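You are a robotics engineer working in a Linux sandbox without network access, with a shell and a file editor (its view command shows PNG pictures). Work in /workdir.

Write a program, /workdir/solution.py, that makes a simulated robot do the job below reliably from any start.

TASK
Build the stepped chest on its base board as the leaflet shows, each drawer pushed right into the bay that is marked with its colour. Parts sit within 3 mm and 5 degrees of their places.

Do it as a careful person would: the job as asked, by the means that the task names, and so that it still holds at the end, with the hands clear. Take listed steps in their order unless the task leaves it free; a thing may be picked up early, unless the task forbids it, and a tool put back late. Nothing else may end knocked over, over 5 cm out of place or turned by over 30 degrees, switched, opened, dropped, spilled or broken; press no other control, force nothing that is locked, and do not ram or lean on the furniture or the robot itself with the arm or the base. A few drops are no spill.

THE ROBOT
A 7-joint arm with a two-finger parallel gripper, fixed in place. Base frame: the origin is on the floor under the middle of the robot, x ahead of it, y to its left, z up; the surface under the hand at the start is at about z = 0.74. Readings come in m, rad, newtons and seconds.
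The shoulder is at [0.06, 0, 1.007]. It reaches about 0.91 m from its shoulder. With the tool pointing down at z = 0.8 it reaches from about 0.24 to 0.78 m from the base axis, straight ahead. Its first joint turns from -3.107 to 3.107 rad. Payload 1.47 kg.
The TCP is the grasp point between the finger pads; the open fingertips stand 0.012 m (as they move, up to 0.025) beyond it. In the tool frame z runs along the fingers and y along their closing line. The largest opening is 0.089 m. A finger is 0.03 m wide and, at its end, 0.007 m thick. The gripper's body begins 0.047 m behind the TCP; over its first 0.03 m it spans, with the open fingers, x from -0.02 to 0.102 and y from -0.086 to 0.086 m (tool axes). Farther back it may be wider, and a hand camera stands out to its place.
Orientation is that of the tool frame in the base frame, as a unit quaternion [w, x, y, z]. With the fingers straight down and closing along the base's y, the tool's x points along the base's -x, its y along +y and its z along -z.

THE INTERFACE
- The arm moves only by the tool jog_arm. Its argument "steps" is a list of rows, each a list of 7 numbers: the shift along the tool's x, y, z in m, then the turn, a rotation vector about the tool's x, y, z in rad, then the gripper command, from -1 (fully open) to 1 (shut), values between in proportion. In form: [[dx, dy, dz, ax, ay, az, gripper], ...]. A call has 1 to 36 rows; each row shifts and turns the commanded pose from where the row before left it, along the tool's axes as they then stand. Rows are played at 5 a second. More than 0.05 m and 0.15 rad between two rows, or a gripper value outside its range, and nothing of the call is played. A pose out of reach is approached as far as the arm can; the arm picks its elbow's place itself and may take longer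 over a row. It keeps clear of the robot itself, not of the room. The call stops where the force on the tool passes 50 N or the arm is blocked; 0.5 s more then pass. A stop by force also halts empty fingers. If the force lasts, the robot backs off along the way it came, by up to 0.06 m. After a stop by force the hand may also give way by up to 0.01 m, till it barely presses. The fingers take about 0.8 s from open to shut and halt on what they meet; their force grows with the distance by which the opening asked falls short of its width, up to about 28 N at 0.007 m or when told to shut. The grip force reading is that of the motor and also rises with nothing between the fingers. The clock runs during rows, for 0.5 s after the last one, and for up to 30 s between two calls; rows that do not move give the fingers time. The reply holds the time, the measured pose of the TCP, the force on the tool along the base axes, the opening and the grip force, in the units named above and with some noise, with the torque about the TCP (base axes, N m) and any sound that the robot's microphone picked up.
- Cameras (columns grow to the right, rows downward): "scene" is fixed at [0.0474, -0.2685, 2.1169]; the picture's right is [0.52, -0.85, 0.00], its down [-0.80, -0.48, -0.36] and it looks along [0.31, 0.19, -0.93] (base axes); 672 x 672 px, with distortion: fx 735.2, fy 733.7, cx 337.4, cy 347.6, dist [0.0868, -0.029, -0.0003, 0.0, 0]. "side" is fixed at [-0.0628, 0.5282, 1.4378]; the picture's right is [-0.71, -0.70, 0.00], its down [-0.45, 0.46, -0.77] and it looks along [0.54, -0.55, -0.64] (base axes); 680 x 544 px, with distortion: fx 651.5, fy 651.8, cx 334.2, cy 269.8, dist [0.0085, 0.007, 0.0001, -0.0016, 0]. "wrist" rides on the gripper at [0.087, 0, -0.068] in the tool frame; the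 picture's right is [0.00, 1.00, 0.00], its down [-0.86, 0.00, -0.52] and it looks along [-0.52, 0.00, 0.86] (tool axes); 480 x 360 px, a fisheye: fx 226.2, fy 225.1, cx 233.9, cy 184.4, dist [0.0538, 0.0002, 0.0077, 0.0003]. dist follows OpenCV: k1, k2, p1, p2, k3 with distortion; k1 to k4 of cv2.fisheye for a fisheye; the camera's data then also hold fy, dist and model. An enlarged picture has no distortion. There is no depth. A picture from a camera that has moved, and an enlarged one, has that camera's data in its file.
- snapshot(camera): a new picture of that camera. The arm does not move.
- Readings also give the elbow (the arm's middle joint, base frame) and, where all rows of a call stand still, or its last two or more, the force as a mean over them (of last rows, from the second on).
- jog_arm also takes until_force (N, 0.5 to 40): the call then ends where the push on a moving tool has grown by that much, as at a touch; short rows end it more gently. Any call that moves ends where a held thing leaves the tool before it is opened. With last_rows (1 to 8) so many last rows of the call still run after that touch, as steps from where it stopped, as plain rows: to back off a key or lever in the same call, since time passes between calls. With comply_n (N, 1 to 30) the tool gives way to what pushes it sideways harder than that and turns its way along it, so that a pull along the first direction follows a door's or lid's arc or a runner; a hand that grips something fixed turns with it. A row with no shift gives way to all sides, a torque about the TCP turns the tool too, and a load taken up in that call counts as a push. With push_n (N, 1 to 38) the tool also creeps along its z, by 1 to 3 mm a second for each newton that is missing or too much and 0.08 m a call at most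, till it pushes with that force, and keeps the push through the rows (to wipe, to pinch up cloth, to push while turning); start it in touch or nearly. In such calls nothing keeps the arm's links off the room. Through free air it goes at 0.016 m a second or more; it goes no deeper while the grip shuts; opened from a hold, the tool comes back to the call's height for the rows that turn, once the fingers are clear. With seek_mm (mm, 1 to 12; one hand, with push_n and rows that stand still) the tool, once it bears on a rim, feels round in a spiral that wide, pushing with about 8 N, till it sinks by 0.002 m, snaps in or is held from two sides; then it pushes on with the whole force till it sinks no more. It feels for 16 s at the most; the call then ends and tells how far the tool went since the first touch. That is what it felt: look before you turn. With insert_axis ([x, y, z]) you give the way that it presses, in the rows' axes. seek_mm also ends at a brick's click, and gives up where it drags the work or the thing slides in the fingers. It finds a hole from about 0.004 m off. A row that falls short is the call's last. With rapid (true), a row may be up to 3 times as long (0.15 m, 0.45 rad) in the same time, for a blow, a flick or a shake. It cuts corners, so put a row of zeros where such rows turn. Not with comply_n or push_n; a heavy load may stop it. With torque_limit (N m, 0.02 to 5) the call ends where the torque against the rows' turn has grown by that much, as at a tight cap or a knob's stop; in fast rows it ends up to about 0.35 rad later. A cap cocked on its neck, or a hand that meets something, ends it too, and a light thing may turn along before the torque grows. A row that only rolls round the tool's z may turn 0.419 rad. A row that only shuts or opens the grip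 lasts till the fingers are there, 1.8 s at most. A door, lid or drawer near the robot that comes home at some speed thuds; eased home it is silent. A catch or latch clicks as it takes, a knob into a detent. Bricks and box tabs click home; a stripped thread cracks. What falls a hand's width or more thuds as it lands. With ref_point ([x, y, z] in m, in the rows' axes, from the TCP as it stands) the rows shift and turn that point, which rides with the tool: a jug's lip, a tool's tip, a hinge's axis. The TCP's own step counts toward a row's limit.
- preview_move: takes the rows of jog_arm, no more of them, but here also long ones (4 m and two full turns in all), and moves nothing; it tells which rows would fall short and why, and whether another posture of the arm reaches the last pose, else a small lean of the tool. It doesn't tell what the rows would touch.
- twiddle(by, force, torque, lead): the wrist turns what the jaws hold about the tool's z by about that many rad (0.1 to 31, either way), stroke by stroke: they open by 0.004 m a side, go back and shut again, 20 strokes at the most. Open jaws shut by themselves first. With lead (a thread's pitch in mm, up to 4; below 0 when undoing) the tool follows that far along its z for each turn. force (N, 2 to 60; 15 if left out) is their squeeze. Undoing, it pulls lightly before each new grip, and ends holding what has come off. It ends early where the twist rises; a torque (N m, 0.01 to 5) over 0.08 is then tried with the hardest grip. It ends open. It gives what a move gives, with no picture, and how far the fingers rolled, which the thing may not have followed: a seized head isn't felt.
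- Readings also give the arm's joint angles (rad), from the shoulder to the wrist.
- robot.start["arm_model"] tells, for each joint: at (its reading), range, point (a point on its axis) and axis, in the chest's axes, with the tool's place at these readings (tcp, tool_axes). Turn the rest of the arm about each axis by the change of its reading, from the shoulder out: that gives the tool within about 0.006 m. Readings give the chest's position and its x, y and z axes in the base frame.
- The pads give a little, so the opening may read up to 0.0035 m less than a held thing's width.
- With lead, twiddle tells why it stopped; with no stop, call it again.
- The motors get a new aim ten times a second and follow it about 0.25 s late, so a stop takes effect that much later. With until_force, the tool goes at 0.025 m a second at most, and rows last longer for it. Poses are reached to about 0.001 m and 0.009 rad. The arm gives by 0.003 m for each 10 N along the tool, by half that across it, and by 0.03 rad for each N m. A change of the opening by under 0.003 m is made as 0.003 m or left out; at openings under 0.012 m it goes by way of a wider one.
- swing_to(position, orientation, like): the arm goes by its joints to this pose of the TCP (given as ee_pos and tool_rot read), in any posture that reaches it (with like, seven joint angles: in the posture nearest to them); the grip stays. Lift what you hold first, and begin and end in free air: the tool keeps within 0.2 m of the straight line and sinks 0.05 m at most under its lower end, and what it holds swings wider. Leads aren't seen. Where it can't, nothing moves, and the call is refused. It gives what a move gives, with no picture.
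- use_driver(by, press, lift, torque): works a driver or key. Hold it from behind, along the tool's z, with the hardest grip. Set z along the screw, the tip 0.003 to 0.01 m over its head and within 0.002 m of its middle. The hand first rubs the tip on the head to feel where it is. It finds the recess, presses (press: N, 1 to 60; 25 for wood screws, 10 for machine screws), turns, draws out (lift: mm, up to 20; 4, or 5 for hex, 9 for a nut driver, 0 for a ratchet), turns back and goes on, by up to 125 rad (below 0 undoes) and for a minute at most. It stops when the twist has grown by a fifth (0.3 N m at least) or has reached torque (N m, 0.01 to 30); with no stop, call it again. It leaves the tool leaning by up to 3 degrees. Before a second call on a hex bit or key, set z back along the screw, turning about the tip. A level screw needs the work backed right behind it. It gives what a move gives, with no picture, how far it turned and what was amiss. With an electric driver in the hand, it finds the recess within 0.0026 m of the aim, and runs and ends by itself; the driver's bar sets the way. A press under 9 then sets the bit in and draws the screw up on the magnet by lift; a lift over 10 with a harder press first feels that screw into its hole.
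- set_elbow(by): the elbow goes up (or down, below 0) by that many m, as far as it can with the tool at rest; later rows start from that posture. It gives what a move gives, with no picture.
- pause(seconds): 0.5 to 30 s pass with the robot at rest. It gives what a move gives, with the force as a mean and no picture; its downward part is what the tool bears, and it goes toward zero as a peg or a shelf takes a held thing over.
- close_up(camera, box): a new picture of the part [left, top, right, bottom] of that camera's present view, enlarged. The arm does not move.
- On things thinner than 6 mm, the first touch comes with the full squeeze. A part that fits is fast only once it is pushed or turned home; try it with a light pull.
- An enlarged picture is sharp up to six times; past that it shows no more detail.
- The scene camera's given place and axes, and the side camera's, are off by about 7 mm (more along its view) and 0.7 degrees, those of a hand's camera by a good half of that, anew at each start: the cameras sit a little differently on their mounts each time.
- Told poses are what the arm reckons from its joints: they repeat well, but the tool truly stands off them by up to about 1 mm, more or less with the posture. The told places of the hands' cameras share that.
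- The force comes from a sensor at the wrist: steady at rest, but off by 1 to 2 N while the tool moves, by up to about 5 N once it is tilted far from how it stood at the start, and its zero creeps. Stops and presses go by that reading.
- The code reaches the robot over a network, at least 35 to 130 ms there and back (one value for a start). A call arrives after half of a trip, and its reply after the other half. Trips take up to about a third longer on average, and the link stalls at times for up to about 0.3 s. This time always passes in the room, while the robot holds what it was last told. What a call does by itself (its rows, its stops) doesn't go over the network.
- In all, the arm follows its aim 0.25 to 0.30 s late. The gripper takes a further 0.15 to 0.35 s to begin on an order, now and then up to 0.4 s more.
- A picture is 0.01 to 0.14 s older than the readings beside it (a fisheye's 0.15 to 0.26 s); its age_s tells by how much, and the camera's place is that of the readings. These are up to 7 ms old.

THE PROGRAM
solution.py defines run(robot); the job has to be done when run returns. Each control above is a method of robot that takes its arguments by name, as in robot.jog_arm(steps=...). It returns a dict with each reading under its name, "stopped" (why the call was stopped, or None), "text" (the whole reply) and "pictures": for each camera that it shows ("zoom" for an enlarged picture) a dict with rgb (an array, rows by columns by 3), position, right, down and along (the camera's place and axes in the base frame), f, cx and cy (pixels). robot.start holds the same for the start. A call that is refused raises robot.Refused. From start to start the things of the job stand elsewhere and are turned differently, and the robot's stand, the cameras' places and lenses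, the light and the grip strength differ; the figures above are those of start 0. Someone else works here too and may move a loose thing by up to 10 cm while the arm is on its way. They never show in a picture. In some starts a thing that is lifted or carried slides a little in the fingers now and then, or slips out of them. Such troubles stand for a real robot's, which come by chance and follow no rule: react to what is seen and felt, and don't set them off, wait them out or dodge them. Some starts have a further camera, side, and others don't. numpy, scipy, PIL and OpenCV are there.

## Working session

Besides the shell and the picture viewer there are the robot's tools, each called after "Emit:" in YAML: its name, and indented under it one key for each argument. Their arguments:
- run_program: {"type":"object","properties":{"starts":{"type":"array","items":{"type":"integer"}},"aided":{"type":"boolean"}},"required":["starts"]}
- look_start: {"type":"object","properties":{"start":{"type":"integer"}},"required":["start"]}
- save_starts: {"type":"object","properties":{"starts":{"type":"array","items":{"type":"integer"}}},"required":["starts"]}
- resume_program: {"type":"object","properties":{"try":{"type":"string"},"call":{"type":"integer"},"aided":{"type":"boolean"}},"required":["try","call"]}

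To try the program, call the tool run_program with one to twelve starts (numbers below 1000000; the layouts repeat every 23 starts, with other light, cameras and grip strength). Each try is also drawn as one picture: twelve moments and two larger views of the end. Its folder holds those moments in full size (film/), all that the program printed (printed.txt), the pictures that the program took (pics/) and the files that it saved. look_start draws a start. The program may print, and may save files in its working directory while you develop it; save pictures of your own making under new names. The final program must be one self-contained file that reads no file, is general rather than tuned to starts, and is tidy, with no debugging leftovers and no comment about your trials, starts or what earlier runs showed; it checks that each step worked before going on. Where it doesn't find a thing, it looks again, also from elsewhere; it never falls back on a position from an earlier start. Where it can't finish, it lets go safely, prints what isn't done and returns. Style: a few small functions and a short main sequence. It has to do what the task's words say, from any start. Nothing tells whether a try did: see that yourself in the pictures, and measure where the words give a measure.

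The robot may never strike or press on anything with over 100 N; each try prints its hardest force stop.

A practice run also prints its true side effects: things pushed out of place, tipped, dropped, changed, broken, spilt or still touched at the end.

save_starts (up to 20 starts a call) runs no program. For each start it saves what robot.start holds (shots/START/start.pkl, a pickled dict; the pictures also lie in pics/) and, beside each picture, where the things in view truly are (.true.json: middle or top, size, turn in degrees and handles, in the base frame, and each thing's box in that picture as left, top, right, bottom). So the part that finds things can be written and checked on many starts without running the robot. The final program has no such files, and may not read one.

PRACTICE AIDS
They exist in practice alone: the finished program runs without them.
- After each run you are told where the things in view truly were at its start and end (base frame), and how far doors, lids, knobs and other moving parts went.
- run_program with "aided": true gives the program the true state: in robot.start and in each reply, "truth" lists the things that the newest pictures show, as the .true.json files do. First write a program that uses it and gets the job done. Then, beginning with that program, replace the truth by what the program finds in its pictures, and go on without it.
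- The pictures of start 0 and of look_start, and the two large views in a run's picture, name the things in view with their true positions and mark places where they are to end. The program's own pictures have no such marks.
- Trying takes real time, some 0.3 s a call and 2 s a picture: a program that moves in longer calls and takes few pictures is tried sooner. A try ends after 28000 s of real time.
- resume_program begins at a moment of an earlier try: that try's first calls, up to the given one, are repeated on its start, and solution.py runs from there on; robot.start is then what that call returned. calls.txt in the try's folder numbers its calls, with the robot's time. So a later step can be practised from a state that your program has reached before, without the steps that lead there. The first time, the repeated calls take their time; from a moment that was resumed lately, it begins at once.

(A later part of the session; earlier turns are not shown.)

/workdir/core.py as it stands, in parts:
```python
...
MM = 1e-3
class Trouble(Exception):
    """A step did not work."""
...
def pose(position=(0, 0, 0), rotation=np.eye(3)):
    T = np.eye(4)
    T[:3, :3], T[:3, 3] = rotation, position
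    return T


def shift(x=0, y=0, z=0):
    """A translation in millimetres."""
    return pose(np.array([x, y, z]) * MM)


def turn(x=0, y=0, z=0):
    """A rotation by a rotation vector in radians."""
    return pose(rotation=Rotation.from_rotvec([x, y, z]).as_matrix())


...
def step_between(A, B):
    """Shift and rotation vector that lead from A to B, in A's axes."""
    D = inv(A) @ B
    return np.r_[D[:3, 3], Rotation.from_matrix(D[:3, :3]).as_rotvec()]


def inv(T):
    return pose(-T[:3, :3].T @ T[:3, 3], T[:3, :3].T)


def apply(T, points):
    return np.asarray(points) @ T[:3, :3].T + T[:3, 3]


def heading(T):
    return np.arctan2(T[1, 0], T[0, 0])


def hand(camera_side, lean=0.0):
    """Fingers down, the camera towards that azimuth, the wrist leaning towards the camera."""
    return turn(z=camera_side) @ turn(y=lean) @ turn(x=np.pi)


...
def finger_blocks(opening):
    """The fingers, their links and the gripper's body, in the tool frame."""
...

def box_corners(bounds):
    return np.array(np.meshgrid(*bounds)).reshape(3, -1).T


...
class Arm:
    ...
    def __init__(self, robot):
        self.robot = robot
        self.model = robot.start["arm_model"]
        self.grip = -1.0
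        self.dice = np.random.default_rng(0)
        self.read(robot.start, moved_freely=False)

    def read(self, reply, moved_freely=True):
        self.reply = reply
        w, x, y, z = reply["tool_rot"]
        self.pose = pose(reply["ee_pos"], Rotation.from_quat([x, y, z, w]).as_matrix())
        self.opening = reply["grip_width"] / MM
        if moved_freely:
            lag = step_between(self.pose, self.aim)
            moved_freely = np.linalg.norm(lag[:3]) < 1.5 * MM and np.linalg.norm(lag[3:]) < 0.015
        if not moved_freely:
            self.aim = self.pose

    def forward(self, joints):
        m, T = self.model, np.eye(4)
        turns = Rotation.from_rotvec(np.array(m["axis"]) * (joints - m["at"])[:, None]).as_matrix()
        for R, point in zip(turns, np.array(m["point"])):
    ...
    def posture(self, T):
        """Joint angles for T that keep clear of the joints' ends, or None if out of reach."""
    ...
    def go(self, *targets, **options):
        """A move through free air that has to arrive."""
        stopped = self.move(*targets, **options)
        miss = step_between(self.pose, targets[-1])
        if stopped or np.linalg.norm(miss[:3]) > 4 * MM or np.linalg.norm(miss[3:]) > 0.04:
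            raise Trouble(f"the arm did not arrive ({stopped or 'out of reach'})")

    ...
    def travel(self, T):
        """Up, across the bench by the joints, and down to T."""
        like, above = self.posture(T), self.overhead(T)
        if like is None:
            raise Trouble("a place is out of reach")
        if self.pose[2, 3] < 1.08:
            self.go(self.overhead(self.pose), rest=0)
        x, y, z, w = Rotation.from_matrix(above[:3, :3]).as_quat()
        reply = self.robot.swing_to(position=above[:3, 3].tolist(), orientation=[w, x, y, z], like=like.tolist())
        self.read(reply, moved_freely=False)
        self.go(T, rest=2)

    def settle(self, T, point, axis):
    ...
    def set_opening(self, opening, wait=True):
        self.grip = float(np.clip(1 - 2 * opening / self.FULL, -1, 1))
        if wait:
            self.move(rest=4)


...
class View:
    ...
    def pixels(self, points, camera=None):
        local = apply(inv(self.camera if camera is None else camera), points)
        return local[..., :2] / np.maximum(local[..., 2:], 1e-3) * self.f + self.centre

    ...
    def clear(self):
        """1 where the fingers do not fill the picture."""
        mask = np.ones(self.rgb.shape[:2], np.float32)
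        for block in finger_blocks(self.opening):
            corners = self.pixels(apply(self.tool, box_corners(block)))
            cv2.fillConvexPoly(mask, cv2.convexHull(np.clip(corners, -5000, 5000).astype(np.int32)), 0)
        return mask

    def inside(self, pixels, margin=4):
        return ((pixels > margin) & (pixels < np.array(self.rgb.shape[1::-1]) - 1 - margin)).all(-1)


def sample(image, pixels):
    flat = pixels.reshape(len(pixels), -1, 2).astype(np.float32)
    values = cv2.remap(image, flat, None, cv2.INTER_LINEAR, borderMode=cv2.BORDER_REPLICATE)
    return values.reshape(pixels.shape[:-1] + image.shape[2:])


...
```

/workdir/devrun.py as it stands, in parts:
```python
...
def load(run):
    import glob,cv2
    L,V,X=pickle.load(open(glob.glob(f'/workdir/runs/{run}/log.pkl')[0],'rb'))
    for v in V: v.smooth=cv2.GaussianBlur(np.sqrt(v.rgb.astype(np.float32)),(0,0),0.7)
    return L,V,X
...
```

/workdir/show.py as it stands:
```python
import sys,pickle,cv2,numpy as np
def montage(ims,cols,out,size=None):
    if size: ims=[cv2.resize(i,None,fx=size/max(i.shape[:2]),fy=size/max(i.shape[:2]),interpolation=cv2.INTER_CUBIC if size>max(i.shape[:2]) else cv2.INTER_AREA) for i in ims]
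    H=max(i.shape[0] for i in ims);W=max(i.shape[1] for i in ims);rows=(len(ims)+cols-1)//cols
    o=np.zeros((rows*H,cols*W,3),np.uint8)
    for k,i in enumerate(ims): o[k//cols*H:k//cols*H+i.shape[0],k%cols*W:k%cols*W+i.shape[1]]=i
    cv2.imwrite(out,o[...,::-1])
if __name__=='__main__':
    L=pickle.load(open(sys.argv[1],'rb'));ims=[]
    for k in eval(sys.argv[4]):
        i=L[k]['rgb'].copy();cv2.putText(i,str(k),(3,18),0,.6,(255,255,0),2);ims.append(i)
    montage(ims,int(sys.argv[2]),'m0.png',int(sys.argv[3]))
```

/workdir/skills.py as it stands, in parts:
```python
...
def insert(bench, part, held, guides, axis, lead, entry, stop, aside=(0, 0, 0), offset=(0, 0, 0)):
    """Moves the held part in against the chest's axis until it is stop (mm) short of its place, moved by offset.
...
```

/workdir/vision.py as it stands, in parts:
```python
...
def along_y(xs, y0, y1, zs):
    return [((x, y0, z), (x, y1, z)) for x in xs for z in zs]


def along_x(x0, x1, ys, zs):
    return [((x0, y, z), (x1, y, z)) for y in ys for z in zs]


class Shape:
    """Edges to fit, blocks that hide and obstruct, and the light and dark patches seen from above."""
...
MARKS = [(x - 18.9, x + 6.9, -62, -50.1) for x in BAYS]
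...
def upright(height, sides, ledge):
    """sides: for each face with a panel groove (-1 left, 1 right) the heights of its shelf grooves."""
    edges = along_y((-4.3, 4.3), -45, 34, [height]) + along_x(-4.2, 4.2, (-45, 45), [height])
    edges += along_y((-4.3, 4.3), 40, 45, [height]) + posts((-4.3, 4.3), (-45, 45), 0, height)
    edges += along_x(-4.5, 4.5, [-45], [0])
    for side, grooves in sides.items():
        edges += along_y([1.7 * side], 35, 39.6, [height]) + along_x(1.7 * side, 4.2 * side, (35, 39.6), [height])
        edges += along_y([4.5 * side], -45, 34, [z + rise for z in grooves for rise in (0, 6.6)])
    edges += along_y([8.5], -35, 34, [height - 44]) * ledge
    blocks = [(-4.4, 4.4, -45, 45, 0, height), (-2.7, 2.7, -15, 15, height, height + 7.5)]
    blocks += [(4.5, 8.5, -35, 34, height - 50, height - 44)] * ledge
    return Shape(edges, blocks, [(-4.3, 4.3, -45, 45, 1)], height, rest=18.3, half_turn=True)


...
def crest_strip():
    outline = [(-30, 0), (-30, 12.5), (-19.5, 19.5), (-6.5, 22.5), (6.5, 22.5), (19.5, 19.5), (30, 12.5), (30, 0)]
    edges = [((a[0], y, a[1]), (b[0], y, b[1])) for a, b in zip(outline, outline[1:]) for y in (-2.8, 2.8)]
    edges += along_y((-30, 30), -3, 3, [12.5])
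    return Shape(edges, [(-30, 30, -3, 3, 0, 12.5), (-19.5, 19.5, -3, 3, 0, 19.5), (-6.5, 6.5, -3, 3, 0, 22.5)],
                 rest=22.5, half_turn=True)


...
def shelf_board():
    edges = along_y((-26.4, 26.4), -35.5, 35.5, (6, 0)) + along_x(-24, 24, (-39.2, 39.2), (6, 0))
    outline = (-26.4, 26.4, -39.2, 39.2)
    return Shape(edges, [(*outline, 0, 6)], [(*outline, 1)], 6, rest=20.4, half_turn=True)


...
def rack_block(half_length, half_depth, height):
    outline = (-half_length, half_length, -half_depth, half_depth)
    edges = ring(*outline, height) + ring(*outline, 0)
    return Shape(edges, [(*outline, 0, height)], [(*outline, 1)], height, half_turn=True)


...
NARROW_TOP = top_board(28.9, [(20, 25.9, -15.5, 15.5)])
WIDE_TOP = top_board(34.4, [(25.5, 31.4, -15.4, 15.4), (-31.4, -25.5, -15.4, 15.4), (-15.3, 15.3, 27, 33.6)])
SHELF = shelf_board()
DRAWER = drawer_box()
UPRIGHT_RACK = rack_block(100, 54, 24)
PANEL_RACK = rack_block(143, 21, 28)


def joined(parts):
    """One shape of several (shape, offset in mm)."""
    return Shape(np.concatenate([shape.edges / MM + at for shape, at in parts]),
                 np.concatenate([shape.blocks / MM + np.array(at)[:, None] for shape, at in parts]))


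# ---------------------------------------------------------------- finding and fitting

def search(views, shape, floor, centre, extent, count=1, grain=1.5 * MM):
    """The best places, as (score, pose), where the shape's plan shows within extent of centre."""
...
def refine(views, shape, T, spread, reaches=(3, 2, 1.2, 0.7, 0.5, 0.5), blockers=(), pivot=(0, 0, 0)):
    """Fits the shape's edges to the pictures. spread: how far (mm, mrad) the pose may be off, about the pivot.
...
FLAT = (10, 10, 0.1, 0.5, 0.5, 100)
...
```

View /workdir/m0.png

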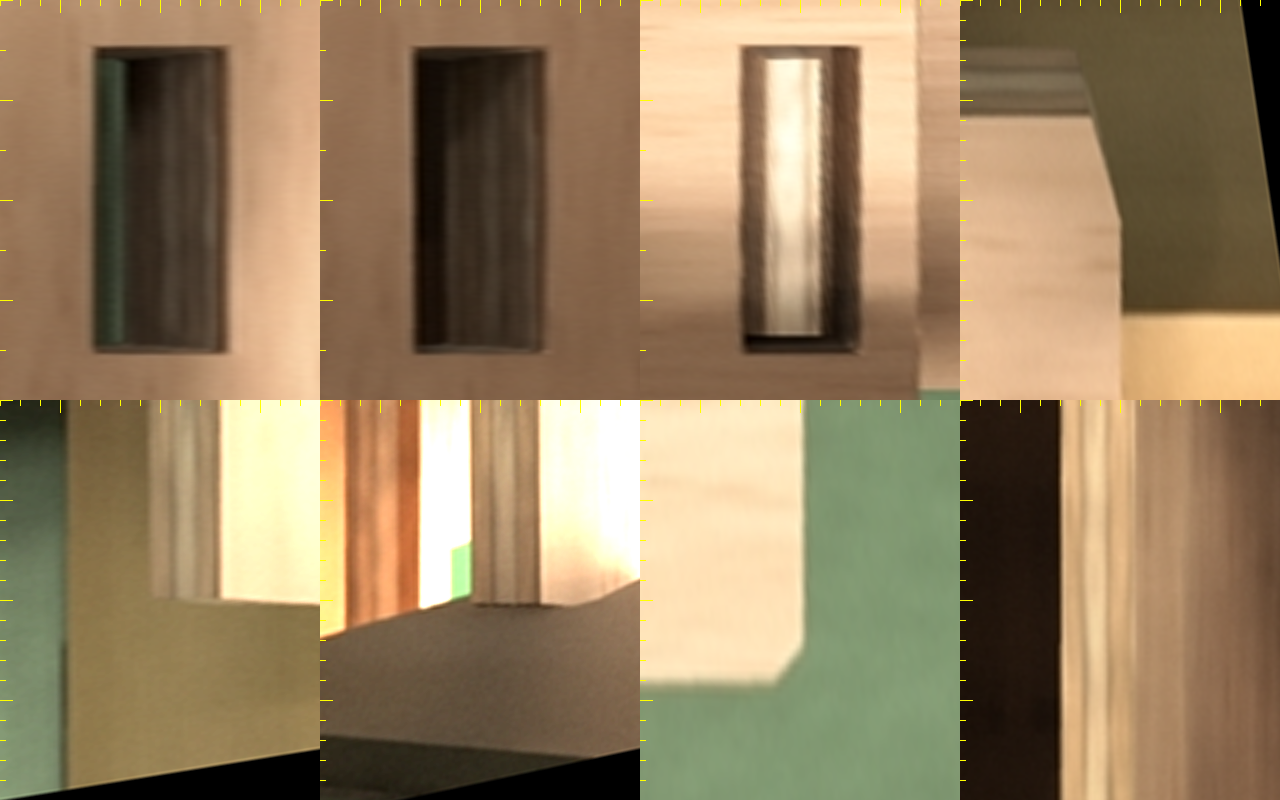

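```bash
cd /workdir && mkdir -p old && cp core.py vision.py skills.py devrun.py old/ && python3 - <<'E'
s=open('core.py').read()
s=s.replace('''def box_corners(bounds):
    return np.array(np.meshgrid(*bounds)).reshape(3, -1).T
''','''def hand_blocks(opening):
    """The whole hand: the fingers, the camera, the box on its other side and the wrist."""
    rest = [(20, 103, -25, 25, -110, -47), (-57, -20, -35, 35, -124, -84), (-48, 48, -48, 48, -330, -122)]
    return np.concatenate([finger_blocks(opening), np.reshape(rest, (-1, 3, 2)) * MM])


def box_corners(bounds):
    return np.array(np.meshgrid(*bounds)).reshape(3, -1).T


def gap(first, second):
    """The least distance (mm) between two lists of (pose, blocks), by separating axes; below 0 if they overlap."""
    def boxes(solids):
        listed = [(apply(T, blocks.mean(2)), np.tile(T[:3, :3].T, (len(blocks), 1, 1)), np.ptp(blocks, axis=2) / 2)
                  for T, blocks in solids]
        return map(np.concatenate, zip(*listed))
    (middle_a, axes_a, half_a), (middle_b, axes_b, half_b) = boxes(first), boxes(second)
    a, b = np.broadcast_arrays(axes_a[:, None], axes_b)
    crossed = np.cross(a[:, :, :, None], b[:, :, None]).reshape(*a.shape[:2], 9, 3) + 1e-9
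    axes = np.concatenate([a, b, crossed / np.linalg.norm(crossed, axis=-1, keepdims=True)], 2)
    reach = abs(axes @ a.swapaxes(2, 3)) @ half_a[:, None, :, None] + abs(axes @ b.swapaxes(2, 3)) @ half_b[:, :, None]
    return (abs(axes @ (middle_a[:, None] - middle_b)[..., None]) - reach).max(2).min() / MM


def sweep(A, B, long_way=False):
    """Poses at most 25 mm and 0.2 rad apart from A to B, turning about the vertical the short or the long way."""
    swing = np.arctan2(*(inv(turn(z=heading(A, 1))) @ turn(z=heading(B, 1)))[1::-1, 0])
    swing -= 2 * np.pi * np.sign(swing) * long_way
    way, tilt = B[:3, 3] - A[:3, 3], step_between(turn(z=swing) @ A, B)[3:]
    count = int(max(np.linalg.norm(way) / (25 * MM), abs(swing) / 0.2, np.linalg.norm(tilt) / 0.2)) + 1
    return [pose(A[:3, 3] + share * way) @ turn(z=share * swing) @ pose(rotation=A[:3, :3]) @ turn(*share * tilt)
            for share in np.arange(1, count + 1) / count]
''')
s=s.replace('''def heading(T):
    return np.arctan2(T[1, 0], T[0, 0])
''','''def heading(T, axis=0):
    return np.arctan2(T[1, axis], T[0, axis])
''')
s=s.replace('''        self.grip = -1.0
        self.dice''','''        self.grip, self.holding = -1.0, False
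        self.dice''')
s=s.replace('''        if not moved_freely:
            self.aim = self.pose
''','''        if not moved_freely:
            self.aim = self.pose
        if self.holding and ("left the tool" in str(reply["stopped"]) or self.opening < self.holding - 3):
            self.holding = False
            raise Trouble("it slipped out of the fingers")
''')
s=s.replace('''        x, y, z, w = Rotation.from_matrix(above[:3, :3]).as_quat()
        reply = self.robot.swing_to(position=above[:3, 3].tolist(), orientation=[w, x, y, z], like=like.tolist())
        self.read(reply, moved_freely=False)
        self.go(T, rest=2)
''','''        if not self.swing(above, like):
            middle = pose([0.5, 0, 1.12]) @ hand(0)
            if not (self.swing(middle, self.posture(middle)) and self.swing(above, like)):
                raise Trouble("the arm found no way there")
        self.go(T, rest=2)

    def swing(self, T, like):
        x, y, z, w = Rotation.from_matrix(T[:3, :3]).as_quat()
        try:
            reply = self.robot.swing_to(position=T[:3, 3].tolist(), orientation=[w, x, y, z], like=like.tolist())
        except self.robot.Refused:
            return False
        self.read(reply, moved_freely=False)
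        return True

    def can_follow(self, path):
        """Whether the arm gets through these poses from its present posture."""
        rows = [[*map(float, step_between(A, B)), self.grip] for A, B in zip([self.aim] + path, path)]
        try:
            text = self.robot.preview_move(steps=rows)["text"]
        except self.robot.Refused as refusal:
            text = f"fall short {refusal}"
        print("   preview", text[:150]) if "fall short" in text else 0
        return "fall short" not in text
''')
s=s.replace('''        self.grip = float(np.clip(1 - 2 * opening / self.FULL, -1, 1))
''','''        self.grip, self.holding = float(np.clip(1 - 2 * opening / self.FULL, -1, 1)), False
''')
open('core.py','w').write(s)
s=open('vision.py').read()
s=s.replace('''    edges = along_y((-26.4, 26.4), -35.5, 35.5, (6, 0)) + along_x(-24, 24, (-39.2, 39.2), (6, 0))
    outline = (-26.4, 26.4, -39.2, 39.2)
    return Shape(edges, [(*outline, 0, 6)], [(*outline, 1)], 6, rest=20.4, half_turn=True)''','''    edges = along_y((-26.4, 26.4), -35.5, 35.5, (6, 0)) + along_x(-25, 25, (-39.5, 39.5), (4.8, 1.2))
    blocks = [(-26.4, 26.4, -35.5, 35.5, 0, 6), (-25.2, 25.2, -39.5, 39.5, 1.2, 4.8)]
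    return Shape(edges, blocks, [(-26.4, 26.4, -39, 39, 1)], 6, rest=20.4, half_turn=True)''')
s=s.replace('(-15.3, 15.3, 27, 33.6)','(-15.3, 15.3, 24.7, 31.3)')
s=s.replace('''    blocks += [(4.5, 8.5''','''    blocks += [(-4.4, 4.4, y - 10, y + 10, -12, 0) for y in (-22, 22)]
    blocks += [(4.5, 8.5''')
s=s.replace('''(-6.5, 6.5, -3, 3, 0, 22.5)],
                 rest''','''(-6.5, 6.5, -3, 3, 0, 22.5),
                         (-15, 15, -3, 3, -7.5, 0)],
                 rest''')
a=s.index('def joined(parts)');b=s.index('# ---------------------------------------------------------------- finding and fitting')
s=s[:a]+s[b:]
s=s.replace('''PANEL_RACK = rack_block(143, 21, 28)
''','''PANEL_RACK = rack_block(143, 21, 28)
TABLE = Shape([], [(-900, 900, -900, 900, -100, 0)])
LEAFLET = Shape([], [(-300, 200, 62, 300, 0, 300)])
''')
open('vision.py','w').write(s)
E
python3 - <<'E'
import sys; sys.path.insert(0,'/workdir')
from t_surv import *
# colours of marks and drawer fronts, mat
for k in (0,3,5,6,8,11):
    V,base,tr=load(k);floor=base[2,3]-.018
    def colour(points):
        out=[]
        for v in V:
            px=v.pixels(points);ok=v.inside(px)&(sample(v.clear(),px[None])[0]>.99)
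            out+=list(sample(v.rgb,px[None])[0][ok])
        c=np.median(out,0) if out else np.ones(3);return c/c.sum()*100
    print(k,'marks',[colour(apply(base,np.array([[x,-56,0] for x in np.linspace(a+3,b-3,9)])*MM)) for a,b,_,_ in MARKS],'wood',colour(apply(base,np.array([[x,0,0] for x in np.linspace(-80,80,9)])*MM)))
    R=search(V,DRAWER,floor,(.55,base[1,3]),np.array([.35,.62]),10,grain=2*MM)
    for s,T in R:
        o=[]
        for F in (T,T@shift(0,83.5)@turn(z=np.pi)):
            F,sup=refine(V,DRAWER,F,FLAT,(4,3,2,1.2,1.2))
            o.append(f"{sup:.2f} {colour(apply(F,np.array([[x,3,37] for x in np.linspace(-18,18,9)])*MM))}")
        if k in (3,5) :print('  ',f'{s:.2f}',*o,(T[:2,3]*1e3).round())
E
```

```text
0 marks [array([25.1, 33.3, 41.5]), array([30.8, 42.3, 26.9]), array([56. , 24.4, 19.6])] wood [40.6 33.1 26.3]
3 marks [array([25.2, 32.4, 42.4]), array([28.7, 41.7, 29.7]), array([51. , 26.2, 22.8])] wood [37.6 33.2 29.2]
   0.67 0.88 [23.4 32.4 44.1] 0.77 [41.3 34.  24.7] [ 368. -363.]
   0.67 0.89 [28.8 42.  29.2] 0.77 [32.2 37.1 30.7] [ 402. -261.]
   0.63 0.87 [28.  42.6 29.3] 0.67 [30.9 37.6 31.5] [ 544. -347.]
   0.60 0.54 [25.6 33.8 40.6] 0.44 [30.8 37.9 31.2] [ 470. -123.]
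   0.57 0.58 [25.8 32.4 41.8] 0.48 [30.5 38.1 31.4] [ 528. -193.]
   0.53 0.76 [40.  33.9 26. ] 0.68 [35.3 37.1 27.5] [ 476. -241.]
   0.53 0.76 [41.  34.1 24.9] 0.87 [28.  42.6 29.3] [ 624. -361.]
   0.51 0.53 [50.2 26.3 23.5] 0.41 [39.1 35.  25.9] [ 530. -121.]
   0.49 0.57 [42.5 33.5 24. ] 0.77 [32.  37.9 30.1] [ 440. -341.]
   0.47 0.38 [30.2 38.2 31.6] 0.51 [25.1 34.5 40.3] [ 384. -113.]
5 marks [array([22.8, 32.3, 44.9]), array([28.3, 41.9, 29.8]), array([54.4, 24.1, 21.5])] wood [38.3 32.8 28.9]
   0.68 0.88 [22.9 32.4 44.7] 0.64 [32.3 37.6 30.1] [ 386. -506.]
   0.67 0.96 [28.7 41.5 29.8] 0.76 [30.7 37.6 31.7] [ 466. -446.]
   0.64 0.83 [25.  31.8 43.2] 0.66 [30.6 37.6 31.8] [ 458. -358.]
   0.63 0.91 [28.5 41.9 29.7] 0.72 [41.9 35.3 22.8] [ 318. -364.]
   0.63 0.93 [23.1 32.3 44.6] 0.60 [42.4 35.4 22.2] [ 360. -204.]
   0.61 0.84 [40.9 34.  25.1] 0.78 [33.  36.7 30.3] [ 404. -246.]
   0.60 0.93 [51.9 25.1 23. ] 0.73 [31.  37.5 31.5] [ 482. -264.]
   0.59 0.87 [41.8 33.6 24.7] 0.76 [30.4 38.  31.6] [ 364. -432.]
   0.54 0.69 [40.9 33.2 25.9] 0.63 [31.2 37.7 31.2] [ 390. -382.]
   0.52 0.76 [30.6 37.7 31.6] 0.96 [28.7 41.5 29.8] [ 550. -462.]
6 marks [array([23.2, 32.5, 44.4]), array([27.8, 42.2, 30. ]), array([52., 25., 23.])] wood [37.6 33.1 29.2]
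8 marks [array([25.5, 32.8, 41.6]), array([30.2, 42. , 27.8]), array([55.5, 24.1, 20.3])] wood [40.2 32.7 27.1]
11 marks [array([24. , 32.3, 43.7]), array([29.4, 40.6, 30. ]), array([53.2, 24.5, 22.3])] wood [35.7 33.9 30.4]
```

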